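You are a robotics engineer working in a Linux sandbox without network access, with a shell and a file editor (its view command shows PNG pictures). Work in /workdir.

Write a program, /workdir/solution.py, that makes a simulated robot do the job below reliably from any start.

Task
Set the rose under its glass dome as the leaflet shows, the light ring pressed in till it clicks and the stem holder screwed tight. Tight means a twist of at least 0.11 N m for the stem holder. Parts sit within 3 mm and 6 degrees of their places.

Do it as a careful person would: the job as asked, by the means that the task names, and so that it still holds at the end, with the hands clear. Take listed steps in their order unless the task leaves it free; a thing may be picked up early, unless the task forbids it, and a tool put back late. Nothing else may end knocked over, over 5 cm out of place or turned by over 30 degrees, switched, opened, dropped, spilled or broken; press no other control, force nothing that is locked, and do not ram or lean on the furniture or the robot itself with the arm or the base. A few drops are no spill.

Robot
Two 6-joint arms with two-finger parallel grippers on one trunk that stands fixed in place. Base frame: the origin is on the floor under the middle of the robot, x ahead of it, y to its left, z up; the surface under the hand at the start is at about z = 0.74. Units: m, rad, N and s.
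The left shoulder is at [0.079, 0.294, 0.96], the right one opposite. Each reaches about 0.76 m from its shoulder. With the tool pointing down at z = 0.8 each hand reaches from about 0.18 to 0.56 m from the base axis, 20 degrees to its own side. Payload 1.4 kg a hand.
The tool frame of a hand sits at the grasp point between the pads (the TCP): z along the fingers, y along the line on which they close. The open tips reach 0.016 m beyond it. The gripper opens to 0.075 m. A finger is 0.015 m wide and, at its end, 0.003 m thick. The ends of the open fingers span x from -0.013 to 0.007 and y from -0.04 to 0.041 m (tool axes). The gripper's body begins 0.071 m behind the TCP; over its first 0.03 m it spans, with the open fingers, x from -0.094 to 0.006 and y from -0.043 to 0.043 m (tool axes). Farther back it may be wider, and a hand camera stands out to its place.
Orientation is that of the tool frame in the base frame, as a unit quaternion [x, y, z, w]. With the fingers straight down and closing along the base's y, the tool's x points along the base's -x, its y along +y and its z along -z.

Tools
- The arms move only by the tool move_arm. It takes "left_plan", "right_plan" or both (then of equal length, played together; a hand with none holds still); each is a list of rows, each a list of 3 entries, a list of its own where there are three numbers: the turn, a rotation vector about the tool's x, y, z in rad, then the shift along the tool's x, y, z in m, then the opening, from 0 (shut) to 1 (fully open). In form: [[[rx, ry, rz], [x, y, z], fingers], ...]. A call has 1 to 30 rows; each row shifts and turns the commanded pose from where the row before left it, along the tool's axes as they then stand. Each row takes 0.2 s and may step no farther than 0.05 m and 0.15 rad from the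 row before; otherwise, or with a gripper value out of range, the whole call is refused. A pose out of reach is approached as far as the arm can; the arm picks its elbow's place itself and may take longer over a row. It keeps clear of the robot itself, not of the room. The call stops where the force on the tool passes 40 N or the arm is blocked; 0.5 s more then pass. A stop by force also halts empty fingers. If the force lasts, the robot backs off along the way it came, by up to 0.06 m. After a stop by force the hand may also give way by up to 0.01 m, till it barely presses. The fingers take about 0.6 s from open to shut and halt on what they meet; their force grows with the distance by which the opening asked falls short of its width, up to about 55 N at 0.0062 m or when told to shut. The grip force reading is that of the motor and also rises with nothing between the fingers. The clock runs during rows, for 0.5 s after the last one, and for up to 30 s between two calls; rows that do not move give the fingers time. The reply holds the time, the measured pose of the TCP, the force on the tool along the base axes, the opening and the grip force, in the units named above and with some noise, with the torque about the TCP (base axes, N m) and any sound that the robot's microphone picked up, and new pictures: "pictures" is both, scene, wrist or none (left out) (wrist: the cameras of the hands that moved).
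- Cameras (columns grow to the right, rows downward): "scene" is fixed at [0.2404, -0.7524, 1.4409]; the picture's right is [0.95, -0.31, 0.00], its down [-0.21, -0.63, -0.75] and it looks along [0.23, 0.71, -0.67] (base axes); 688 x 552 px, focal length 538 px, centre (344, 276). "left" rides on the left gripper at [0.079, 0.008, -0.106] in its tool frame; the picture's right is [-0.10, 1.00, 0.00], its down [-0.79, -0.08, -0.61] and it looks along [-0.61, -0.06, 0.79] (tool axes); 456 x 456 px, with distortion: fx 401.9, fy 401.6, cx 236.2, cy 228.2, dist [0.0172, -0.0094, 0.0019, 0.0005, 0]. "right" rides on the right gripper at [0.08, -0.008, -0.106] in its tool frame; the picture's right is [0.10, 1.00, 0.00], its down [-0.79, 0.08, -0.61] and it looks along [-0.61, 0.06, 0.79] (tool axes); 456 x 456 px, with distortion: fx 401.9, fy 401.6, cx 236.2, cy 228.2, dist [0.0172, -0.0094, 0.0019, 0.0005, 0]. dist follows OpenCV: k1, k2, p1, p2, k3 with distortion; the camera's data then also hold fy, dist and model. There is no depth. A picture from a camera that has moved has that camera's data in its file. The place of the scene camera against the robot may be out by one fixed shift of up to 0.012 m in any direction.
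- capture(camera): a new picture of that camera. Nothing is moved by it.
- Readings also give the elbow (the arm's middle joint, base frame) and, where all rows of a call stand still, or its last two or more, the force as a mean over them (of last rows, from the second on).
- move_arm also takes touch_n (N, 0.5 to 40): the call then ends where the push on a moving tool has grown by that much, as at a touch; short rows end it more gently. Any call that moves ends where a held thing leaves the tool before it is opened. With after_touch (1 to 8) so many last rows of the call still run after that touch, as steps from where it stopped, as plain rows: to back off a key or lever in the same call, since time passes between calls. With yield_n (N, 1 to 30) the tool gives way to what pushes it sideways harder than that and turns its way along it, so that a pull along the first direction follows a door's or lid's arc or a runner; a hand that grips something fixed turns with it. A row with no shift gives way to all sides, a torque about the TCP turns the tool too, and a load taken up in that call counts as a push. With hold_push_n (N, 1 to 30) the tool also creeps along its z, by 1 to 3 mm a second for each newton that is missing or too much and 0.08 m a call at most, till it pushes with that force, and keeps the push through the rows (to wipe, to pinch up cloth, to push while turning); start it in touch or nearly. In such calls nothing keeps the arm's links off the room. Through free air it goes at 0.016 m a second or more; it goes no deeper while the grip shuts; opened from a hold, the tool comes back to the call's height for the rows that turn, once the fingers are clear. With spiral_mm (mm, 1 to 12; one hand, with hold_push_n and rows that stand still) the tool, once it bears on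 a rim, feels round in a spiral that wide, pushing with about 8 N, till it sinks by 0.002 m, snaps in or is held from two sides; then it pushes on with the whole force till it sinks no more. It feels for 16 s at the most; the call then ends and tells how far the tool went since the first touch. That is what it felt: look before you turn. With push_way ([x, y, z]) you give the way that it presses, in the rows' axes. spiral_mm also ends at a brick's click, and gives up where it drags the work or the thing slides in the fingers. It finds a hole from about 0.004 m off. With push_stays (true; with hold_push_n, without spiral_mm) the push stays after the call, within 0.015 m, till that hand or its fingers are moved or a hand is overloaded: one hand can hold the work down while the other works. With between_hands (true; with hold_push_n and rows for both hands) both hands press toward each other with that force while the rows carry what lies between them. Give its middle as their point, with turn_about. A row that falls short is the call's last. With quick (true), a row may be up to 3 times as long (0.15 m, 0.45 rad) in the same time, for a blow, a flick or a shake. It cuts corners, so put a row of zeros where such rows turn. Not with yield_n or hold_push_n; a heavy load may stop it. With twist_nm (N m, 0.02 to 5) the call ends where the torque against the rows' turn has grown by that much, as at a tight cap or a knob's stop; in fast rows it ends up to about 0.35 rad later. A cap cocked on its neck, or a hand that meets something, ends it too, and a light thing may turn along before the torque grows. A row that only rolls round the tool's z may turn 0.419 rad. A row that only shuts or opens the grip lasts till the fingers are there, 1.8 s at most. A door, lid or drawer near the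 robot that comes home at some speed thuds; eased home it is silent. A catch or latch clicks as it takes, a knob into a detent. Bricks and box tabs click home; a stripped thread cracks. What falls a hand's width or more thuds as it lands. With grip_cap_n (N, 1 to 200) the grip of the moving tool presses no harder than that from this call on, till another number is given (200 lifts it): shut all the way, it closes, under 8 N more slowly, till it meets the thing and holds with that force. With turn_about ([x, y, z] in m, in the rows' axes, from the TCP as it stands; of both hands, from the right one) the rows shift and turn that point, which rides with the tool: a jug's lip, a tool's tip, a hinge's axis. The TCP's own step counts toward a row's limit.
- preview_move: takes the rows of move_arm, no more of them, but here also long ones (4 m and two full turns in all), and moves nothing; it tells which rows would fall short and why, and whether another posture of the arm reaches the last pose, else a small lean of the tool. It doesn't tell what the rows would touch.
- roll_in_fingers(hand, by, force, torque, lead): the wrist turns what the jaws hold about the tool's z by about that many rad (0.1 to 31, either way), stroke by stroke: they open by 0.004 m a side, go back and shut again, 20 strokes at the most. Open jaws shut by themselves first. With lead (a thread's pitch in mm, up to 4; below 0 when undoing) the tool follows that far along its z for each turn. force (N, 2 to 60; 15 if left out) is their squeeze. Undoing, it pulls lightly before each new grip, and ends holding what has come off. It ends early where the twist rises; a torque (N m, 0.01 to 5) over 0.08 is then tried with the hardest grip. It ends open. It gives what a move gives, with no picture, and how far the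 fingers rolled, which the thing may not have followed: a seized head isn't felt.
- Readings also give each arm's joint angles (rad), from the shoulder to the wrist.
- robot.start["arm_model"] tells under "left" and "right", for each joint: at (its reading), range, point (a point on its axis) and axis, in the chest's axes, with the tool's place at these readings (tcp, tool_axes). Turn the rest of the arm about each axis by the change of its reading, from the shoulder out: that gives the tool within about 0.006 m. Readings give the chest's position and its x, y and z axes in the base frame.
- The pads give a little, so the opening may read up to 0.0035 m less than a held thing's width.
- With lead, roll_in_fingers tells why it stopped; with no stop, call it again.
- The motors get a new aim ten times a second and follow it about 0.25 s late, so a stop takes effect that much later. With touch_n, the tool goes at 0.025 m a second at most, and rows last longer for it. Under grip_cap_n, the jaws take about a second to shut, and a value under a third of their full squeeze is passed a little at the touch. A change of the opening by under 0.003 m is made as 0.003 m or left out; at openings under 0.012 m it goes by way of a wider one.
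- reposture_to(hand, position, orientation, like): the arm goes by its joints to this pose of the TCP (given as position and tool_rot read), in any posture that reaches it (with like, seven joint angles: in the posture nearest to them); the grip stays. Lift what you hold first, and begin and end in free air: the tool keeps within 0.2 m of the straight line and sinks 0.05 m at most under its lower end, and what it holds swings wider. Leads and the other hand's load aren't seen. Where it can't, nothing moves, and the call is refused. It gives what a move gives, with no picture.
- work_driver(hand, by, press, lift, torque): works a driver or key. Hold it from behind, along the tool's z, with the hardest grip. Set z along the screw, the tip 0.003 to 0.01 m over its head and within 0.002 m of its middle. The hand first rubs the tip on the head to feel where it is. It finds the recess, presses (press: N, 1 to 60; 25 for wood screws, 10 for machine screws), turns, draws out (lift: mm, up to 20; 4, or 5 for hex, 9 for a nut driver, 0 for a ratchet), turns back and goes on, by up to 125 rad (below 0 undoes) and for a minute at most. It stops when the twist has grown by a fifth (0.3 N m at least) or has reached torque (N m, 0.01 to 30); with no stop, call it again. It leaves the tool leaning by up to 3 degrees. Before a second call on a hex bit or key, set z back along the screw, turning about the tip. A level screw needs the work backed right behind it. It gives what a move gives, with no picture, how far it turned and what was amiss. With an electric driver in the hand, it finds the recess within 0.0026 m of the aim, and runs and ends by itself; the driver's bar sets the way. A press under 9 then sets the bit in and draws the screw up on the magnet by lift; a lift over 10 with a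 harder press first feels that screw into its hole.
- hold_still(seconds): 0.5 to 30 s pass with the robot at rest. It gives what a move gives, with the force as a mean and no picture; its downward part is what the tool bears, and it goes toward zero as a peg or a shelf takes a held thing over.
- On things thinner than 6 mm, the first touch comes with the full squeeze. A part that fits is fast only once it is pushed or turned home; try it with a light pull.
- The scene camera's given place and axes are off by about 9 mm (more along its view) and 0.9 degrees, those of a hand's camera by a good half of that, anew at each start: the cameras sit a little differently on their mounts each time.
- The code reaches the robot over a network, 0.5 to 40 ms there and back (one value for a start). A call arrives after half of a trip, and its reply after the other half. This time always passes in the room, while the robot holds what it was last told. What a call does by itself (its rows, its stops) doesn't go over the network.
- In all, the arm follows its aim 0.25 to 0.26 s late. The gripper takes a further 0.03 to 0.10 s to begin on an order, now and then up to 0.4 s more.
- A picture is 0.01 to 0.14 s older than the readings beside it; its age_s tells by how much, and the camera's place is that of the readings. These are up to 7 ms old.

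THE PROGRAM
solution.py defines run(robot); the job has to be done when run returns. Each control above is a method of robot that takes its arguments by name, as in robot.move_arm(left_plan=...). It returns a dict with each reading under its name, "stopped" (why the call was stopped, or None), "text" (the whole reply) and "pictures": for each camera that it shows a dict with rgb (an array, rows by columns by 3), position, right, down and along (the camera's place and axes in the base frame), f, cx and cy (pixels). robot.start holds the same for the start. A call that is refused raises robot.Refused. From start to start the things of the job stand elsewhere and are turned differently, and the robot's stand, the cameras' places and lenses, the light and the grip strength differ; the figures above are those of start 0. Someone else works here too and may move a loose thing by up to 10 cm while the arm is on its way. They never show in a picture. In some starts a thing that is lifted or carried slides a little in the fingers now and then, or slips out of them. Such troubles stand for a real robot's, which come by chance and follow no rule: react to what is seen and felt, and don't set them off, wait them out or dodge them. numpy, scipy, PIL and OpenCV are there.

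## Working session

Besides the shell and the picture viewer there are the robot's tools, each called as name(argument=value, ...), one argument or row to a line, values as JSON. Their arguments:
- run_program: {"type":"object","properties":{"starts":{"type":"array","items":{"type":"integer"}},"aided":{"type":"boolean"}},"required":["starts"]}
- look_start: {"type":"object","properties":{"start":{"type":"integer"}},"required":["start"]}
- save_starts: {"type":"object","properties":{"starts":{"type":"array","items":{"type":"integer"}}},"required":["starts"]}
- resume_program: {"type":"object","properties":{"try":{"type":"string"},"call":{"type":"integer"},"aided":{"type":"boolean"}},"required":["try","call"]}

Start 0 reads:
clock: 0.0
left_position: [0.3481, 0.1913, 0.9655]
left_tool_rot: [0.005, 1.0, 0.002, 0.005]
left_contact_force: [0.0, -0.6, -0.7]
left_wrist_torque: [0.03, 0.02, -0.02]
left_gripper_width: 0.075
left_gripper_force: 0.0
left_joint angles: [0.321, 0.29, 0.0, 1.546, 1.297, 1.58, 0.311]
left_elbow: [0.1512, 0.27, 1.213]
right_position: [0.2993, -0.1488, 0.9656]
right_tool_rot: [-0.005, 1.0, 0.005, 0.002]
right_contact_force: [-0.6, -0.2, 0.0]
right_wrist_torque: [0.03, 0.01, -0.01]
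right_gripper_width: 0.075
right_gripper_force: 0.1
right_joint angles: [0.489, 0.182, 0.0, 1.682, 1.269, 1.566, 0.478]
right_elbow: [0.1199, -0.268, 1.22]
chest position: [0.0002, -0.0001, 0.9601]
chest axes: [[1.0, 0.0, 0.0], [0.0, 1.0, 0.0], [0.0, 0.0, 1.0]]
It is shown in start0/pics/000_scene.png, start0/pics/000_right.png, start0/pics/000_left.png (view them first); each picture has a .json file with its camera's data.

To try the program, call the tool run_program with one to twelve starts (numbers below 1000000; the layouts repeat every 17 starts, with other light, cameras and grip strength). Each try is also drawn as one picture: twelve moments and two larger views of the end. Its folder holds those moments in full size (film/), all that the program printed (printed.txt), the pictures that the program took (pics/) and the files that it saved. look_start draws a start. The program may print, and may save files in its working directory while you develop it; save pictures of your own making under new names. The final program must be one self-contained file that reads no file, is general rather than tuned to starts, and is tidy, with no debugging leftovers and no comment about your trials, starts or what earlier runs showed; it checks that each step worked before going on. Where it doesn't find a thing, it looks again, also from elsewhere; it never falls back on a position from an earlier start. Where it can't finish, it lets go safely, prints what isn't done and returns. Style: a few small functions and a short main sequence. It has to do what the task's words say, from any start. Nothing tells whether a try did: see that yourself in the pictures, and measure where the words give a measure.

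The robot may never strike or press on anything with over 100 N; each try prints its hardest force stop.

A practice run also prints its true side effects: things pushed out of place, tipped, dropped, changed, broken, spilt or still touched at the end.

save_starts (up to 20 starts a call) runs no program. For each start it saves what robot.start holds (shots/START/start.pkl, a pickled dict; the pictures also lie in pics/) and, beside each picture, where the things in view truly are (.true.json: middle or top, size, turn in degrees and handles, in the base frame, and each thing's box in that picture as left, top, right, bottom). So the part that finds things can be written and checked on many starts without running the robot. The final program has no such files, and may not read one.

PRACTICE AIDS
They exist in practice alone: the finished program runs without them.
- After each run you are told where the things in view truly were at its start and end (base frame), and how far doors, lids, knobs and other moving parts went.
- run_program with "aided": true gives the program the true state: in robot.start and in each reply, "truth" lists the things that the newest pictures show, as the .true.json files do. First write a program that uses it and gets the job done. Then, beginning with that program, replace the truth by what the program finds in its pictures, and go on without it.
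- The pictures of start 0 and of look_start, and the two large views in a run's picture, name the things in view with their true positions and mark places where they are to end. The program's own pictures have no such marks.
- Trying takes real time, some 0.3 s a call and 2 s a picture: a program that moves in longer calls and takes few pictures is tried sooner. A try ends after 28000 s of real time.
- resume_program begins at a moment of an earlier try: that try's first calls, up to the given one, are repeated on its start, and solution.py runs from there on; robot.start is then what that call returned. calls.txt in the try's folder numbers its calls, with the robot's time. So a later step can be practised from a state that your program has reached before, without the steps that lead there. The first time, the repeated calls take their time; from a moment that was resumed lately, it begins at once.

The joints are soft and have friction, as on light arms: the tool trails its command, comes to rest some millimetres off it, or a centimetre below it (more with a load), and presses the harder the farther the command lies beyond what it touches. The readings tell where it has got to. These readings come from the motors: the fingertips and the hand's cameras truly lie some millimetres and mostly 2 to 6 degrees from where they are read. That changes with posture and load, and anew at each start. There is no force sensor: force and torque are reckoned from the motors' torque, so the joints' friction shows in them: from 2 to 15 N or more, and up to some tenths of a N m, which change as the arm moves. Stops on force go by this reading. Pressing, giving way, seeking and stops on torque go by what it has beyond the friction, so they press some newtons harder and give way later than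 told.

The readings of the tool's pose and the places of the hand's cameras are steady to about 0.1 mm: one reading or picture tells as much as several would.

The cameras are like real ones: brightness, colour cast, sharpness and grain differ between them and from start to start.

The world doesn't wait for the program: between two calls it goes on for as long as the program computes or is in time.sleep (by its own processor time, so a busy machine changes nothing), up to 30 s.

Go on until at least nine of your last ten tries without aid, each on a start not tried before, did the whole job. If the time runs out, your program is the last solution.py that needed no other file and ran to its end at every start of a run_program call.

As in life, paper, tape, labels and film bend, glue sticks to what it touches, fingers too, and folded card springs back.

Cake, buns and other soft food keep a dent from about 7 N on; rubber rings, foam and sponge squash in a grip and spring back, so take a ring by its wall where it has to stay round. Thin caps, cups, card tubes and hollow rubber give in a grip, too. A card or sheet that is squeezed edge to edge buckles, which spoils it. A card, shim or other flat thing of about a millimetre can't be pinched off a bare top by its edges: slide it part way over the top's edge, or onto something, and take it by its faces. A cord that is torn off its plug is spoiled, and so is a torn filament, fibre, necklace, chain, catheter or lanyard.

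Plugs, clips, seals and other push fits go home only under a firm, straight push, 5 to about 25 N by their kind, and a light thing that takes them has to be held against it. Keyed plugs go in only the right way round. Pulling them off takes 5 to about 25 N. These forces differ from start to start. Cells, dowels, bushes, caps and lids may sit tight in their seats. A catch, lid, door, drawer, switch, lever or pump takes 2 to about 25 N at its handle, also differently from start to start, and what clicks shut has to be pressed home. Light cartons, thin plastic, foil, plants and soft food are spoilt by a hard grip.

```bash
cd /workdir; ls -laR . | head -50; cat start0/pics/*.json; nproc; free -g; python3 -V; python3 -c "import cv2, scipy, numpy; print(cv2.__version__, scipy.__version__, numpy.__version__)"
```

```text
.:
total 16
drwxr-xr-x  4 agent agent 4096 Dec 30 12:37 .
drwxr-xr-x 22 root  root  4096 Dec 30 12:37 ..
drwxr-xr-x  2 agent agent 4096 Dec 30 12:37 pics
drwxr-xr-x  3 agent agent 4096 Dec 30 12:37 start0

./pics:
total 8
drwxr-xr-x 2 agent agent 4096 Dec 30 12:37 .
drwxr-xr-x 4 agent agent 4096 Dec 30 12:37 ..

./start0:
total 12
drwxr-xr-x 3 agent agent 4096 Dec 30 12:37 .
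drwxr-xr-x 4 agent agent 4096 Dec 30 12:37 ..
drwxr-xr-x 2 agent agent 4096 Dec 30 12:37 pics

./start0/pics:
total 1068
drwxr-xr-x 2 agent agent   4096 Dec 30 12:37 .
drwxr-xr-x 3 agent agent   4096 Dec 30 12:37 ..
-rw-r--r-- 1 agent agent    277 Jan  1  1970 000_left.json
-rw-r--r-- 1 agent agent 288182 Jan  1  1970 000_left.png
-rw-r--r-- 1 agent agent    274 Jan  1  1970 000_right.json
-rw-r--r-- 1 agent agent 279125 Jan  1  1970 000_right.png
-rw-r--r-- 1 agent agent    198 Jan  1  1970 000_scene.json
-rw-r--r-- 1 agent agent 498402 Jan  1  1970 000_scene.png
{"position": [0.2677, 0.1997, 1.0719], "right": [0.1083, 0.9941, 0.0066], "down": [0.7804, -0.0891, 0.6189], "along": [0.6159, -0.0619, -0.7854], "f": 401.9, "cx": 236.2, "cy": 228.2, "fy": 401.6, "dist": [0.0172, -0.0094, 0.0019, 0.0005, 0], "model": "radial", "age_s": 0.085}{"position": [0.2197, -0.1587, 1.0714], "right": [-0.1084, 0.9941, 0.0093], "down": [0.784, 0.0797, 0.6156], "along": [0.6113, 0.074, -0.788], "f": 401.9, "cx": 236.2, "cy": 228.2, "fy": 401.6, "dist": [0.0172, -0.0094, 0.0019, 0.0005, 0], "model": "radial", "age_s": 0.091}{"position": [0.2404, -0.7524, 1.4409], "right": [0.9515, -0.3077, 0.0], "down": [-0.2052, -0.6346, -0.7451], "along": [0.2293, 0.709, -0.6669], "f": 538.5, "cx": 344.0, "cy": 276.0, "age_s": 0.091}2
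               total        used        free      shared  buff/cache   available
Mem:               3           0           3           0           0           3
Swap:              0           0           0
Python 3.13.15
4.12.0 1.16.1 2.3.5
```

View /workdir/start0/pics/000_scene.png

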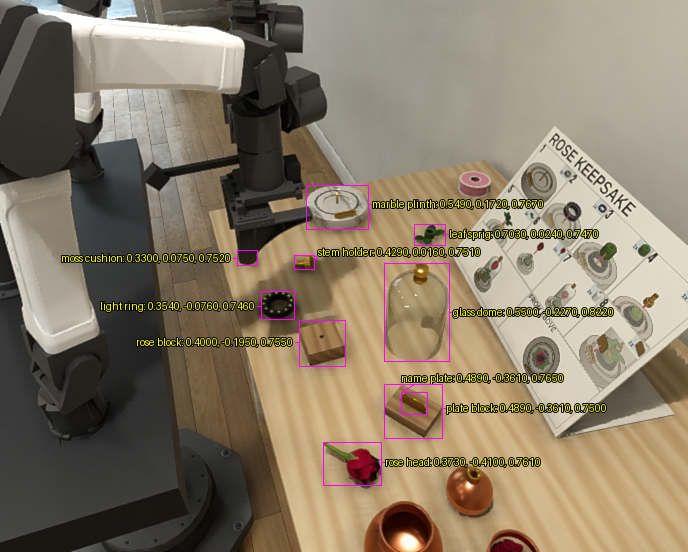

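View /workdir/start0/pics/000_right.png

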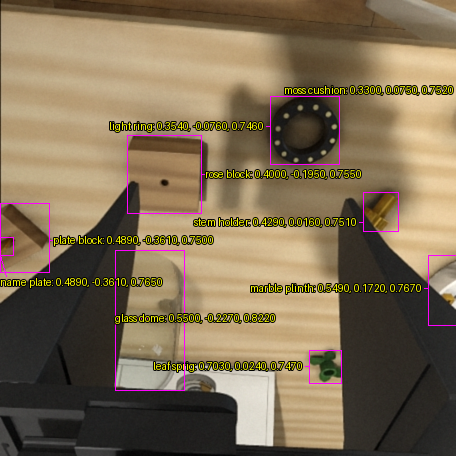

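View /workdir/start0/pics/000_left.png

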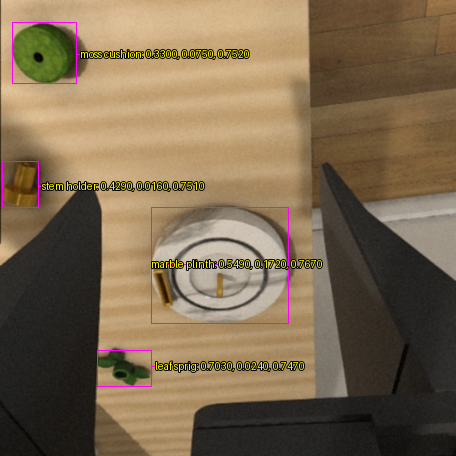

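save_starts(
  starts=[0,1,2,3,4,5,6,7,8,9,10,11,12,13,14,15,16],
)

```text
shots/0: start.pkl, pics/000_scene.true.json, pics/000_right.true.json, pics/000_left.true.json
shots/1: start.pkl, pics/000_scene.true.json, pics/000_right.true.json, pics/000_left.true.json
shots/2: start.pkl, pics/000_scene.true.json, pics/000_right.true.json, pics/000_left.true.json
shots/3: start.pkl, pics/000_scene.true.json, pics/000_right.true.json, pics/000_left.true.json
shots/4: start.pkl, pics/000_scene.true.json, pics/000_right.true.json, pics/000_left.true.json
shots/5: start.pkl, pics/000_scene.true.json, pics/000_right.true.json, pics/000_left.true.json
shots/6: start.pkl, pics/000_scene.true.json, pics/000_right.true.json, pics/000_left.true.json
shots/7: start.pkl, pics/000_scene.true.json, pics/000_right.true.json, pics/000_left.true.json
shots/8: start.pkl, pics/000_scene.true.json, pics/000_right.true.json, pics/000_left.true.json
shots/9: start.pkl, pics/000_scene.true.json, pics/000_right.true.json, pics/000_left.true.json
shots/10: start.pkl, pics/000_scene.true.json, pics/000_right.true.json, pics/000_left.true.json
shots/11: start.pkl, pics/000_scene.true.json, pics/000_right.true.json, pics/000_left.true.json
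shots/12: start.pkl, pics/000_scene.true.json, pics/000_right.true.json, pics/000_left.true.json
shots/13: start.pkl, pics/000_scene.true.json, pics/000_right.true.json, pics/000_left.true.json
shots/14: start.pkl, pics/000_scene.true.json, pics/000_right.true.json, pics/000_left.true.json
shots/15: start.pkl, pics/000_scene.true.json, pics/000_right.true.json, pics/000_left.true.json
shots/16: start.pkl, pics/000_scene.true.json, pics/000_right.true.json, pics/000_left.true.json
```

```bash
cd /workdir; ls -R shots/0; cat shots/0/pics/*.true.json; python3 -c "
import pickle
d=pickle.load(open('shots/0/start.pkl','rb'))
for k,v in d.items():
    if k=='pictures':
        for c,p in v.items(): print(c,{a:(b if a!='rgb' else b.shape) for a,b in p.items()})
    else: print(k,repr(v))
"
```

```text
shots/0:
pics
start.pkl

shots/0/pics:
000_left.json
000_left.png
000_left.true.json
000_right.json
000_right.png
000_right.true.json
000_scene.json
000_scene.png
000_scene.true.json
{"time_s": 0.0, "things": [{"name": "marble plinth", "centre": [0.549, 0.172, 0.767], "size": [0.136, 0.136, 0.054], "yaw": -1.0, "tilt": 0, "foot_top_z": [0.74, 0.793], "box": [151, 207, 288, 323]}, {"name": "moss cushion", "centre": [0.33, 0.075, 0.752], "size": [0.037, 0.037, 0.024], "yaw": -122.0, "tilt": 0, "foot_top_z": [0.74, 0.764], "box": [12, 22, 76, 83]}, {"name": "leaf sprig", "centre": [0.703, 0.024, 0.747], "size": [0.07, 0.038, 0.015], "yaw": 29.0, "tilt": 0, "foot_top_z": [0.74, 0.755], "box": [97, 350, 151, 386]}, {"name": "rose head", "centre": [0.373, -0.41, 0.761], "size": [0.043, 0.043, 0.085], "yaw": 39.0, "tilt": 90, "foot_top_z": [0.74, 0.783]}, {"name": "glass dome", "centre": [0.55, -0.227, 0.822], "size": [0.096, 0.096, 0.165], "yaw": -82.0, "tilt": 0, "foot_top_z": [0.74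, 0.905]}, {"name": "name plate", "centre": [0.489, -0.361, 0.765], "size": [0.04, 0.003, 0.027], "yaw": -55.0, "tilt": 0, "foot_top_z": [0.752, 0.779]}, {"name": "light ring", "centre": [0.354, -0.076, 0.746], "size": [0.058, 0.058, 0.013], "yaw": 141.0, "tilt": 0, "foot_top_z": [0.74, 0.753]}, {"name": "stem holder", "centre": [0.429, 0.016, 0.751], "size": [0.026, 0.026, 0.034], "yaw": 149.0, "tilt": 105, "foot_top_z": [0.734, 0.768], "box": [2, 161, 38, 207]}, {"name": "rose block", "centre": [0.4, -0.195, 0.755], "size": [0.06, 0.06, 0.03], "yaw": -90.0, "tilt": 0, "foot_top_z": [0.74, 0.77]}, {"name": "plate block", "centre": [0.489, -0.361, 0.75], "size": [0.07, 0.05, 0.02], "yaw": -55.0, "tilt": 0, "foot_top_z": [0.74, 0.76]}]}{"time_s": 0.0, "things": [{"name": "marble plinth", "centre": [0.549, 0.172, 0.767], "size": [0.136, 0.136, 0.054], "yaw": -1.0, "tilt": 0, "foot_top_z": [0.74, 0.793], "box": [428, 255, 473, 325]}, {"name": "moss cushion", "centre": [0.33, 0.075, 0.752], "size": [0.037, 0.037, 0.024], "yaw": -122.0, "tilt": 0, "foot_top_z": [0.74, 0.764], "box": [456, 96, 473, 140]}, {"name": "leaf sprig", "centre": [0.703, 0.024, 0.747], "size": [0.07, 0.038, 0.015], "yaw": 29.0, "tilt": 0, "foot_top_z": [0.74, 0.755], "box": [309, 350, 341, 383]}, {"name": "rose head", "centre": [0.373, -0.41, 0.761], "size": [0.043, 0.043, 0.085], "yaw": 39.0, "tilt": 90, "foot_top_z": [0.74, 0.783]}, {"name": "glass dome", "centre": [0.55, -0.227, 0.822], "size": [0.096, 0.096, 0.165], "yaw": -82.0, "tilt": 0, "foot_top_z": [0.74, 0.905], "box": [115, 250, 184, 390]}, {"name": "name plate", "centre": [0.489, -0.361, 0.765], "size": [0.04, 0.003, 0.027], "yaw": -55.0, "tilt": 0, "foot_top_z": [0.752, 0.779], "box": [0, 237, 13, 255]}, {"name": "light ring", "centre": [0.354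, -0.076, 0.746], "size": [0.058, 0.058, 0.013], "yaw": 141.0, "tilt": 0, "foot_top_z": [0.74, 0.753], "box": [270, 96, 339, 164]}, {"name": "stem holder", "centre": [0.429, 0.016, 0.751], "size": [0.026, 0.026, 0.034], "yaw": 149.0, "tilt": 105, "foot_top_z": [0.734, 0.768], "box": [363, 192, 398, 231]}, {"name": "rose block", "centre": [0.4, -0.195, 0.755], "size": [0.06, 0.06, 0.03], "yaw": -90.0, "tilt": 0, "foot_top_z": [0.74, 0.77], "box": [127, 135, 201, 213]}, {"name": "plate block", "centre": [0.489, -0.361, 0.75], "size": [0.07, 0.05, 0.02], "yaw": -55.0, "tilt": 0, "foot_top_z": [0.74, 0.76], "box": [0, 203, 49, 272]}]}{"time_s": 0.0, "things": [{"name": "marble plinth", "centre": [0.549, 0.172, 0.767], "size": [0.136, 0.136, 0.054], "yaw": -1.0, "tilt": 0, "foot_top_z": [0.74, 0.793], "box": [306, 185, 368, 229]}, {"name": "moss cushion", "centre": [0.33, 0.075, 0.752], "size": [0.037, 0.037, 0.024], "yaw": -122.0, "tilt": 0, "foot_top_z": [0.74, 0.764], "box": [237, 250, 257, 265]}, {"name": "leaf sprig", "centre": [0.703, 0.024, 0.747], "size": [0.07, 0.038, 0.015], "yaw": 29.0, "tilt": 0, "foot_top_z": [0.74, 0.755], "box": [414, 224, 445, 245]}, {"name": "rose head", "centre": [0.373, -0.41, 0.761], "size": [0.043, 0.043, 0.085], "yaw": 39.0, "tilt": 90, "foot_top_z": [0.74, 0.783], "box": [323, 442, 381, 485]}, {"name": "glass dome", "centre": [0.55, -0.227, 0.822], "size": [0.096, 0.096, 0.165], "yaw": -82.0, "tilt": 0, "foot_top_z": [0.74, 0.905], "box": [384, 263, 449, 361]}, {"name": "name plate", "centre": [0.489, -0.361, 0.765], "size": [0.04, 0.003, 0.027], "yaw": -55.0, "tilt": 0, "foot_top_z": [0.752, 0.779], "box": [401, 392, 427, 414]}, {"name": "light ring", "centre": [0.354, -0.076, 0.746], "size": [0.058, 0.058, 0.013], "yaw": 141.0, "tilt":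 0, "foot_top_z": [0.74, 0.753], "box": [261, 291, 294, 319]}, {"name": "stem holder", "centre": [0.429, 0.016, 0.751], "size": [0.026, 0.026, 0.034], "yaw": 149.0, "tilt": 105, "foot_top_z": [0.734, 0.768], "box": [294, 255, 314, 269]}, {"name": "rose block", "centre": [0.4, -0.195, 0.755], "size": [0.06, 0.06, 0.03], "yaw": -90.0, "tilt": 0, "foot_top_z": [0.74, 0.77], "box": [299, 320, 345, 366]}, {"name": "plate block", "centre": [0.489, -0.361, 0.75], "size": [0.07, 0.05, 0.02], "yaw": -55.0, "tilt": 0, "foot_top_z": [0.74, 0.76], "box": [384, 384, 442, 438]}]}stopped None
text 'clock: 0.0\nleft_position: [0.3481, 0.1913, 0.9655]\nleft_tool_rot: [0.005, 1.0, 0.002, 0.005]\nleft_contact_force: [0.0, -0.6, -0.7]\nleft_wrist_torque: [0.03, 0.02, -0.02]\nleft_gripper_width: 0.075\nleft_gripper_force: 0.0\nleft_joint angles: [0.321, 0.29, 0.0, 1.546, 1.297, 1.58, 0.311]\nleft_elbow: [0.1512, 0.27, 1.213]\nright_position: [0.2993, -0.1488, 0.9656]\nright_tool_rot: [-0.005, 1.0, 0.005, 0.002]\nright_contact_force: [-0.6, -0.2, 0.0]\nright_wrist_torque: [0.03, 0.01, -0.01]\nright_gripper_width: 0.075\nright_gripper_force: 0.1\nright_joint angles: [0.489, 0.182, 0.0, 1.682, 1.269, 1.566, 0.478]\nright_elbow: [0.1199, -0.268, 1.22]\nchest position: [0.0002, -0.0001, 0.9601]\nchest axes: [[1.0, 0.0, 0.0], [0.0, 1.0, 0.0], [0.0, 0.0, 1.0]]'
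clock 0.0
left_position [0.3481, 0.1913, 0.9655]
left_tool_rot [0.005, 1.0, 0.002, 0.005]
left_contact_force [0.0, -0.6, -0.7]
left_wrist_torque [0.03, 0.02, -0.02]
left_gripper_width 0.075
left_gripper_force 0.0
left_joint angles [0.321, 0.29, 0.0, 1.546, 1.297, 1.58, 0.311]
left_elbow [0.1512, 0.27, 1.213]
right_position [0.2993, -0.1488, 0.9656]
right_tool_rot [-0.005, 1.0, 0.005, 0.002]
right_contact_force [-0.6, -0.2, 0.0]
right_wrist_torque [0.03, 0.01, -0.01]
right_gripper_width 0.075
right_gripper_force 0.1
right_joint angles [0.489, 0.182, 0.0, 1.682, 1.269, 1.566, 0.478]
right_elbow [0.1199, -0.268, 1.22]
chest position [0.0002, -0.0001, 0.9601]
chest axes [[1.0, 0.0, 0.0], [0.0, 1.0, 0.0], [0.0, 0.0, 1.0]]
scene {'position': array([ 0.2404, -0.7524,  1.4409]), 'right': array([ 0.9515, -0.3077,  0.    ]), 'down': array([-0.2052, -0.6346, -0.7451]), 'along': array([ 0.2293,  0.709 , -0.6669]), 'f': 538.5, 'cx': 344.0, 'cy': 276.0, 'age_s': 0.091, 'rgb': (552, 688, 3)}
right {'position': array([ 0.2197, -0.1587,  1.0714]), 'right': array([-0.1084,  0.9941,  0.0093]), 'down': array([0.784 , 0.0797, 0.6156]), 'along': array([ 0.6113,  0.074 , -0.788 ]), 'f': 401.9, 'cx': 236.2, 'cy': 228.2, 'fy': 401.6, 'dist': array([ 0.0172, -0.0094,  0.0019,  0.0005,  0.    ]), 'model': 'radial', 'age_s': 0.091, 'rgb': (456, 456, 3)}
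left {'position': array([0.2677, 0.1997, 1.0719]), 'right': array([0.1083, 0.9941, 0.0066]), 'down': array([ 0.7804, -0.0891,  0.6189]), 'along': array([ 0.6159, -0.0619, -0.7854]), 'f': 401.9, 'cx': 236.2, 'cy': 228.2, 'fy': 401.6, 'dist': array([ 0.0172, -0.0094,  0.0019,  0.0005,  0.    ]), 'model': 'radial', 'age_s': 0.085, 'rgb': (456, 456, 3)}
arm_model {'left': {'at': [0.32166, 0.29042, 0.0, 1.54671, 1.29643, 1.57882, 0.31119], 'range': [[-2.58309, 3.01942], [-1.53589, 2.05949], [0.0, 0.0], [0.03491, 3.05433], [-1.53589, 1.53589], [0.03491, 3.10669], [-2.05949, 2.05949]], 'point': [[0.06, 0.3, -0.0409], [0.079, 0.2937, 0.0], [0.079, 0.2937, 0.0], [0.1507, 0.2698, 0.2529], [0.3899, 0.1901, 0.2464], [0.4279, 0.1774, 0.1727], [0.3908, 0.1901, 0.1371]], 'axis': [[0.0, 0.0, -1.0], [0.3161, 0.9487, 0.0], [0.0, 0.0, 0.0], [0.3161, 0.9487, 0.0], [0.3161, 0.9487, 0.0], [0.9487, -0.3161, 0.008], [-0.0101, -0.005, 0.9999]], 'slides': [False, False, False, False, False, False, False], 'tcp': [0.3482, 0.1912, 0.0056], 'tool_axes': [[-0.9999, 0.0105, -0.0101], [0.0104, 0.9999, 0.0051], [0.0101, 0.005, -0.9999]]}, 'right': {'at': [0.48869, 0.18151, 0.0, 1.68285, 1.2692, 1.56486, 0.47752], 'range': [[-2.58309, 3.01942], [-1.53589, 2.05949], [0.0, 0.0], [0.03491, 3.05433], [-1.53589, 1.53589], [0.03491, 3.10669], [-2.05949, 2.05949]], 'point': [[0.06, -0.3, -0.0409], [0.0776, -0.2906, 0.0], [0.0776, -0.2906, 0.0], [0.1197, -0.2682, 0.2597], [0.3421, -0.15, 0.2462], [0.3775, -0.1312, 0.1725], [0.3428, -0.1494, 0.1369]], 'axis': [[0.0, 0.0, 1.0], [-0.4694, 0.883, 0.0], [0.0, 0.0, 0.0], [-0.4694, 0.883, 0.0], [-0.4694, 0.883, 0.0], [-0.883, -0.4694, -0.0078], [0.0041, 0.0089, -1.0]], 'slides': [False, False, False, False, False, False, False], 'tcp': [0.2994, -0.1487, 0.0057], 'tool_axes':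 [[-0.9999, -0.011, -0.0042], [-0.0111, 0.9999, 0.0089], [0.0041, 0.0089, -1.0]]}}
```

```bash
cd /workdir; mkdir -p tmp; cat > tools.py <<'E'
import pickle, json, numpy as np, cv2
def load(s): return pickle.load(open(f'/workdir/shots/{s}/start.pkl','rb'))
def truth(s,cam='scene'): return {t['name']:t for t in json.load(open(f'/workdir/shots/{s}/pics/000_{cam}.true.json'))['things']}
def save(name,rgb): cv2.imwrite(name,np.ascontiguousarray(rgb[...,::-1]))
def sheet(ims,cols):
    h=max(i.shape[0] for i in ims); w=max(i.shape[1] for i in ims)
    rows=(len(ims)+cols-1)//cols
    o=np.zeros((rows*h,cols*w,3),np.uint8)
    for k,i in enumerate(ims): o[k//cols*h:k//cols*h+i.shape[0],k%cols*w:k%cols*w+i.shape[1]]=i
    return o
E
python3 -c "
from tools import *
d=load(0); im=d['scene']['rgb']
save('tmp/a.png',cv2.resize(im[110:450,430:688],None,fx=4,fy=4,interpolation=cv2.INTER_CUBIC))
save('tmp/b.png',sheet([load(s)['scene']['rgb'] for s in range(1,7)],3))
save('tmp/c.png',sheet([load(s)['scene']['rgb'] for s in range(7,13)],3))
save('tmp/d.png',sheet([load(s)['scene']['rgb'] for s in [13,14,15,16,0]],3))
for s in range(17):
    print(s, load(s)['scene']['position'], load(s)['left_position'], load(s)['right_position'], load(s)['chest position'])
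    for n,t in truth(s).items(): print('   ',n,t['centre'],t['size'],t['yaw'],t['tilt'],t['foot_top_z'])
"
```

```text
Traceback (most recent call last):
  File "<string>", line 3, in <module>
    d=load(0); im=d['scene']['rgb']
                  ~^^^^^^^^^
KeyError: 'scene'
```

View /workdir/tmp/a.png

```text
The path /workdir/tmp/a.png does not exist. Please provide a valid path.
```

View /workdir/tmp/b.png

```text
The path /workdir/tmp/b.png does not exist. Please provide a valid path.
```

```bash
cd /workdir; python3 -c "
from tools import *
P=lambda s: load(s)['pictures']
im=P(0)['scene']['rgb']
save('tmp/a.png',cv2.resize(im[110:450,430:688],None,fx=4,fy=4,interpolation=cv2.INTER_CUBIC))
save('tmp/b.png',sheet([P(s)['scene']['rgb'] for s in range(1,7)],3))
save('tmp/c.png',sheet([P(s)['scene']['rgb'] for s in range(7,13)],3))
save('tmp/d.png',sheet([P(s)['scene']['rgb'] for s in [13,14,15,16,0]],3))
for s in range(17):
    print(s, P(s)['scene']['position'], load(s)['left_position'], load(s)['right_position'], load(s)['chest position'])
    for n,t in truth(s).items(): print('   ',n,t['centre'],t['size'] if s<2 else '',t['yaw'],t['tilt'],t['foot_top_z'] if s<2 else '')
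"
```

```text
0 [ 0.2404 -0.7524  1.4409] [0.3481, 0.1913, 0.9655] [0.2993, -0.1488, 0.9656] [0.0002, -0.0001, 0.9601]
    marble plinth [0.549, 0.172, 0.767] [0.136, 0.136, 0.054] -1.0 0 [0.74, 0.793]
    moss cushion [0.33, 0.075, 0.752] [0.037, 0.037, 0.024] -122.0 0 [0.74, 0.764]
    leaf sprig [0.703, 0.024, 0.747] [0.07, 0.038, 0.015] 29.0 0 [0.74, 0.755]
    rose head [0.373, -0.41, 0.761] [0.043, 0.043, 0.085] 39.0 90 [0.74, 0.783]
    glass dome [0.55, -0.227, 0.822] [0.096, 0.096, 0.165] -82.0 0 [0.74, 0.905]
    name plate [0.489, -0.361, 0.765] [0.04, 0.003, 0.027] -55.0 0 [0.752, 0.779]
    light ring [0.354, -0.076, 0.746] [0.058, 0.058, 0.013] 141.0 0 [0.74, 0.753]
    stem holder [0.429, 0.016, 0.751] [0.026, 0.026, 0.034] 149.0 105 [0.734, 0.768]
    rose block [0.4, -0.195, 0.755] [0.06, 0.06, 0.03] -90.0 0 [0.74, 0.77]
    plate block [0.489, -0.361, 0.75] [0.07, 0.05, 0.02] -55.0 0 [0.74, 0.76]
1 [-0.0626 -0.9896  1.6144] [0.2731, 0.0308, 0.9881] [0.3334, -0.2109, 0.9658] [0.0, 0.0, 0.9601]
    marble plinth [0.369, -0.117, 0.767] [0.136, 0.136, 0.054] 165.0 0 [0.74, 0.793]
    moss cushion [0.549, -0.124, 0.752] [0.037, 0.037, 0.024] -170.0 0 [0.74, 0.764]
    leaf sprig [0.574, -0.048, 0.747] [0.07, 0.038, 0.015] -25.0 0 [0.74, 0.755]
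    rose head [0.622, -0.276, 0.761] [0.043, 0.043, 0.085] 80.0 90 [0.74, 0.783]
    glass dome [0.509, -0.284, 0.822] [0.096, 0.096, 0.165] -85.0 0 [0.74, 0.905]
    name plate [0.514, -0.418, 0.765] [0.04, 0.003, 0.027] -91.0 0 [0.752, 0.779]
    light ring [0.351, 0.072, 0.746] [0.058, 0.058, 0.013] 137.0 0 [0.74, 0.753]
    stem holder [0.447, 0.038, 0.751] [0.026, 0.026, 0.034] -113.0 105 [0.734, 0.768]
    rose block [0.4, -0.245, 0.755] [0.06, 0.06, 0.03] -90.0 0 [0.74, 0.77]
    plate block [0.514, -0.418, 0.75] [0.07, 0.05, 0.02] -91.0 0 [0.74, 0.76]
    onion head [0.505, -0.55, 0.77] [0.059, 0.059, 0.06] -90.0 0 [0.74, 0.8]
    copper boiler [0.39, -0.595, 0.786] [0.092, 0.09, 0.092] -90.0 0 [0.74, 0.832]
2 [0.1785 0.7389 1.1328] [0.2639, 0.071, 1.0165] [0.3302, -0.2162, 0.9657] [0.0001, 0.0, 0.96]
    marble plinth [0.475, -0.01, 0.767]  -169.0 0 
    moss cushion [0.576, 0.12, 0.752]  46.0 0 
    leaf sprig [0.321, -0.043, 0.747]  179.0 0 
    rose head [0.257, -0.131, 0.761]  -137.0 90 
    glass dome [0.493, -0.265, 0.822]  -68.0 0 
    name plate [0.282, -0.292, 0.765]  -80.0 0 
    light ring [0.348, 0.132, 0.746]  41.0 0 
    stem holder [0.588, 0.192, 0.751]  -32.0 105 
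    rose block [0.35, -0.195, 0.755]  -90.0 0 
    plate block [0.282, -0.292, 0.75]  -80.0 0 
    onion head [0.455, -0.5, 0.77]  -90.0 0 
    leaflet [0.678, -0.19, 0.873]  -93.0 0 
    copper boiler [0.34, -0.545, 0.786]  -90.0 0 
    petal column [0.45, -0.6, 0.768]  -90.0 0 
3 [ 0.4406 -0.703   1.3737] [0.3199, 0.2344, 1.0212] [0.2695, -0.0434, 0.9661] [0.0001, 0.0002, 0.9601]
    marble plinth [0.495, 0.104, 0.767]  143.0 0 
    moss cushion [0.638, 0.248, 0.752]  -58.0 0 
    leaf sprig [0.503, 0.287, 0.747]  -142.0 0 
    rose head [0.304, -0.126, 0.761]  91.0 90 
    glass dome [0.52, -0.247, 0.822]  80.0 0 
    name plate [0.524, -0.123, 0.765]  -67.0 0 
    light ring [0.387, 0.262, 0.746]  91.0 0 
    stem holder [0.713, 0.231, 0.751]  -67.0 105 
    rose block [0.4, -0.045, 0.755]  -90.0 0 
    plate block [0.524, -0.123, 0.75]  -67.0 0 
4 [0.1991 0.7836 1.086 ] [0.3085, 0.1284, 0.9649] [0.3203, -0.0944, 0.965] [0.0, -0.0001, 0.9601]
    marble plinth [0.497, 0.023, 0.767]  -89.0 0 
    moss cushion [0.267, 0.04, 0.752]  -88.0 0 
    leaf sprig [0.369, 0.083, 0.747]  -55.0 0 
    rose head [0.341, 0.198, 0.761]  80.0 90 
    glass dome [0.53, -0.14, 0.822]  85.0 0 
    name plate [0.351, -0.202, 0.765]  -67.0 0 
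    light ring [0.635, 0.196, 0.746]  -49.0 0 
    stem holder [0.456, 0.182, 0.751]  -148.0 105 
    rose block [0.35, -0.095, 0.755]  -90.0 0 
    plate block [0.351, -0.202, 0.75]  -67.0 0 
    onion head [0.455, -0.4, 0.77]  -90.0 0 
    copper boiler [0.34, -0.445, 0.786]  -90.0 0 
    leaflet [0.733, -0.117, 0.873]  -89.0 0 
5 [ 0.0494 -0.7501  1.334 ] [0.2983, 0.1539, 0.9887] [0.3025, -0.1413, 1.0137] [0.0001, -0.0001, 0.96]
    marble plinth [0.471, -0.032, 0.767]  -175.0 0 
    moss cushion [0.499, 0.167, 0.752]  12.0 0 
    leaf sprig [0.362, 0.098, 0.747]  -111.0 0 
    rose head [0.258, -0.305, 0.761]  22.0 90 
    glass dome [0.475, -0.189, 0.822]  -128.0 0 
    name plate [0.407, -0.352, 0.765]  -79.0 0 
    light ring [0.607, 0.144, 0.746]  -107.0 0 
    stem holder [0.356, -0.067, 0.751]  20.0 105 
    rose block [0.3, -0.195, 0.755]  -90.0 0 
    plate block [0.407, -0.352, 0.75]  -79.0 0 
    leaflet [0.692, -0.135, 0.873]  -94.0 0 
6 [-2.1000e-03 -9.9270e-01  2.1252e+00] [0.3123, 0.2424, 0.9657] [0.2938, -0.405, 0.964] [0.0001, 0.0002, 0.96]
    marble plinth [0.39, 0.2, 0.767]  -16.0 0 
    moss cushion [0.53, 0.358, 0.752]  -129.0 0 
    leaf sprig [0.555, 0.268, 0.747]  -159.0 0 
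    rose head [0.603, 0.064, 0.761]  39.0 90 
    glass dome [0.585, -0.171, 0.822]  98.0 0 
    name plate [0.37, -0.165, 0.765]  -69.0 0 
    light ring [0.604, 0.172, 0.746]  49.0 0 
    stem holder [0.414, 0.377, 0.751]  -8.0 105 
    copper boiler [0.39, -0.395, 0.786]  -90.0 0 
    stove sleeve [0.37, -0.515, 0.762]  -90.0 0 
    petal column [0.5, -0.45, 0.768]  -90.0 0 
    onion head [0.505, -0.35, 0.77]  -90.0 0 
    plate block [0.37, -0.165, 0.75]  -69.0 0 
    slate base [0.495, -0.645, 0.754]  -90.0 0 
7 [0.2536 0.5435 1.875 ] [0.262, 0.0832, 1.0177] [0.3713, -0.1952, 0.9659] [-0.0001, -0.0, 0.9599]
    marble plinth [0.573, -0.128, 0.767]  43.0 0 
    moss cushion [0.416, -0.051, 0.752]  149.0 0 
    leaf sprig [0.439, 0.132, 0.747]  131.0 0 
    rose head [0.318, -0.107, 0.761]  28.0 90 
    glass dome [0.58, -0.307, 0.822]  -129.0 0 
    name plate [0.388, -0.363, 0.765]  -123.0 0 
    light ring [0.531, 0.037, 0.746]  63.0 0 
    stem holder [0.404, -0.142, 0.751]  24.0 105 
    rose block [0.4, -0.245, 0.755]  -90.0 0 
    plate block [0.388, -0.363, 0.75]  -123.0 0 
    copper boiler [0.39, -0.595, 0.786]  -90.0 0 
8 [ 0.7325 -0.3138  1.5326] [0.2889, 0.2707, 0.9973] [0.2737, -0.0219, 0.9657] [-0.0, -0.0002, 0.9601]
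    marble plinth [0.52, 0.233, 0.767]  121.0 0 
    moss cushion [0.468, 0.358, 0.752]  93.0 0 
    leaf sprig [0.305, 0.234, 0.747]  69.0 0 
    rose head [0.328, 0.092, 0.761]  58.0 90 
    glass dome [0.673, 0.091, 0.822]  -150.0 0 
    name plate [0.579, 0.009, 0.765]  -48.0 0 
    light ring [0.378, 0.165, 0.746]  -95.0 0 
    stem holder [0.404, 0.443, 0.751]  -88.0 105 
    rose block [0.456, 0.039, 0.755]  -45.0 0 
    plate block [0.579, 0.009, 0.75]  -48.0 0 
9 [ 0.0694 -0.9319  1.69  ] [0.2638, 0.0746, 0.9955] [0.3082, -0.1286, 0.9659] [-0.0001, -0.0002, 0.9601]
    marble plinth [0.481, 0.042, 0.767]  60.0 0 
    moss cushion [0.657, -0.014, 0.752]  -132.0 0 
    leaf sprig [0.344, 0.189, 0.747]  -49.0 0 
    rose head [0.522, -0.173, 0.761]  177.0 90 
    glass dome [0.535, -0.306, 0.822]  -18.0 0 
    name plate [0.413, -0.3, 0.765]  -108.0 0 
    light ring [0.606, -0.126, 0.746]  77.0 0 
    stem holder [0.339, -0.038, 0.751]  -102.0 105 
    rose block [0.4, -0.195, 0.755]  -90.0 0 
    plate block [0.413, -0.3, 0.75]  -108.0 0 
10 [ 0.6815 -0.7738  1.628 ] [0.2923, 0.2683, 1.0118] [0.2716, -0.0407, 0.9943] [0.0, 0.0, 0.9601]
    marble plinth [0.68, 0.09, 0.767]  91.0 0 
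    moss cushion [0.56, 0.171, 0.752]  116.0 0 
    leaf sprig [0.455, 0.224, 0.747]  136.0 0 
    rose head [0.458, -0.023, 0.761]  -17.0 90 
    glass dome [0.402, 0.112, 0.822]  -43.0 0 
    name plate [0.582, -0.04, 0.765]  -62.0 0 
    light ring [0.353, 0.209, 0.746]  153.0 0 
    stem holder [0.39, 0.424, 0.751]  -72.0 105 
    rose block [0.527, 0.039, 0.755]  -45.0 0 
    plate block [0.582, -0.04, 0.75]  -62.0 0 
11 [ 0.1253 -0.5453  1.3972] [0.3375, 0.2807, 0.9999] [0.2713, -0.0423, 0.9656] [0.0, -0.0001, 0.96]
    marble plinth [0.518, 0.183, 0.767]  69.0 0 
    moss cushion [0.315, 0.273, 0.752]  23.0 0 
    leaf sprig [0.666, 0.275, 0.747]  -157.0 0 
    rose head [0.259, 0.194, 0.761]  -110.0 90 
    glass dome [0.481, -0.126, 0.822]  -133.0 0 
    name plate [0.296, -0.086, 0.765]  -67.0 0 
    light ring [0.382, 0.134, 0.746]  -86.0 0 
    stem holder [0.393, 0.32, 0.751]  104.0 105 
    plate block [0.296, -0.086, 0.75]  -67.0 0 
    rose block [0.35, 0.005, 0.755]  -90.0 0 
12 [-0.3016 -1.1601  1.7858] [0.2656, 0.449, 1.0042] [0.3071, -0.1306, 0.9657] [-0.0002, 0.0, 0.96]
    marble plinth [0.535, -0.045, 0.767]  -171.0 0 
    moss cushion [0.483, 0.209, 0.752]  -161.0 0 
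    leaf sprig [0.557, 0.113, 0.747]  -1.0 0 
    rose head [0.384, -0.098, 0.761]  10.0 90 
    glass dome [0.572, -0.252, 0.822]  -166.0 0 
    name plate [0.443, -0.333, 0.765]  -94.0 0 
    light ring [0.407, 0.1, 0.746]  -11.0 0 
    stem holder [0.553, 0.166, 0.751]  -134.0 105 
    rose block [0.45, -0.195, 0.755]  -90.0 0 
    plate block [0.443, -0.333, 0.75]  -94.0 0 
13 [0.2246 0.9734 1.5166] [0.3044, 0.1422, 1.0039] [0.2974, -0.1522, 0.9869] [-0.0001, 0.0, 0.96]
    marble plinth [0.448, -0.035, 0.767]  101.0 0 
    moss cushion [0.499, 0.115, 0.752]  -108.0 0 
    leaf sprig [0.423, 0.153, 0.747]  -68.0 0 
    rose head [0.301, -0.143, 0.761]  -179.0 90 
    glass dome [0.469, -0.286, 0.822]  -156.0 0 
    name plate [0.297, -0.285, 0.765]  -101.0 0 
    light ring [0.327, 0.194, 0.746]  -44.0 0 
    stem holder [0.311, 0.014, 0.751]  54.0 105 
    rose block [0.35, -0.195, 0.755]  -90.0 0 
    plate block [0.297, -0.285, 0.75]  -101.0 0 
    leaflet [0.708, -0.248, 0.873]  -103.0 0 
14 [ 0.1805 -0.5099  1.8944] [0.1843, 0.527, 0.9902] [0.2737, 0.0071, 0.9661] [0.0002, -0.0001, 0.96]
    marble plinth [0.513, 0.151, 0.767]  44.0 0 
    moss cushion [0.519, 0.311, 0.752]  100.0 0 
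    leaf sprig [0.478, 0.405, 0.747]  40.0 0 
    rose head [0.311, 0.214, 0.761]  -156.0 90 
    glass dome [0.508, -0.123, 0.822]  -175.0 0 
    name plate [0.399, -0.099, 0.765]  -115.0 0 
    light ring [0.318, 0.377, 0.746]  -68.0 0 
    stem holder [0.613, 0.442, 0.751]  18.0 105 
    rose block [0.35, 0.005, 0.755]  -90.0 0 
    plate block [0.399, -0.099, 0.75]  -115.0 0 
    onion head [0.455, -0.3, 0.77]  -90.0 0 
15 [0.4448 0.4813 1.4739] [0.2695, 0.0552, 0.9656] [0.3239, -0.2264, 0.9654] [0.0, -0.0, 0.9601]
    marble plinth [0.571, -0.101, 0.767]  5.0 0 
    moss cushion [0.486, 0.168, 0.752]  8.0 0 
    leaf sprig [0.542, 0.035, 0.747]  116.0 0 
    rose head [0.307, -0.253, 0.761]  -76.0 90 
    glass dome [0.527, -0.308, 0.822]  -144.0 0 
    name plate [0.407, -0.331, 0.765]  -83.0 0 
    light ring [0.405, -0.083, 0.746]  85.0 0 
    stem holder [0.418, 0.03, 0.751]  -36.0 105 
    rose block [0.4, -0.195, 0.755]  -90.0 0 
    plate block [0.407, -0.331, 0.75]  -83.0 0 
    copper boiler [0.39, -0.545, 0.786]  -90.0 0 
    onion head [0.505, -0.5, 0.77]  -90.0 0 
16 [ 0.1141 -0.7111  1.4571] [0.3231, 0.0924, 0.9653] [0.29, -0.1665, 1.0112] [-0.0, -0.0, 0.9601]
    marble plinth [0.551, -0.142, 0.767]  143.0 0 
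    moss cushion [0.329, -0.046, 0.752]  36.0 0 
    leaf sprig [0.398, 0.148, 0.747]  -112.0 0 
    rose head [0.32, -0.145, 0.761]  -80.0 90 
    glass dome [0.599, -0.363, 0.822]  -175.0 0 
    name plate [0.482, -0.328, 0.765]  -112.0 0 
    light ring [0.454, 0.039, 0.746]  107.0 0 
    stem holder [0.529, 0.099, 0.751]  -102.0 105 
    rose block [0.4, -0.245, 0.755]  -90.0 0 
    plate block [0.482, -0.328, 0.75]  -112.0 0 
```

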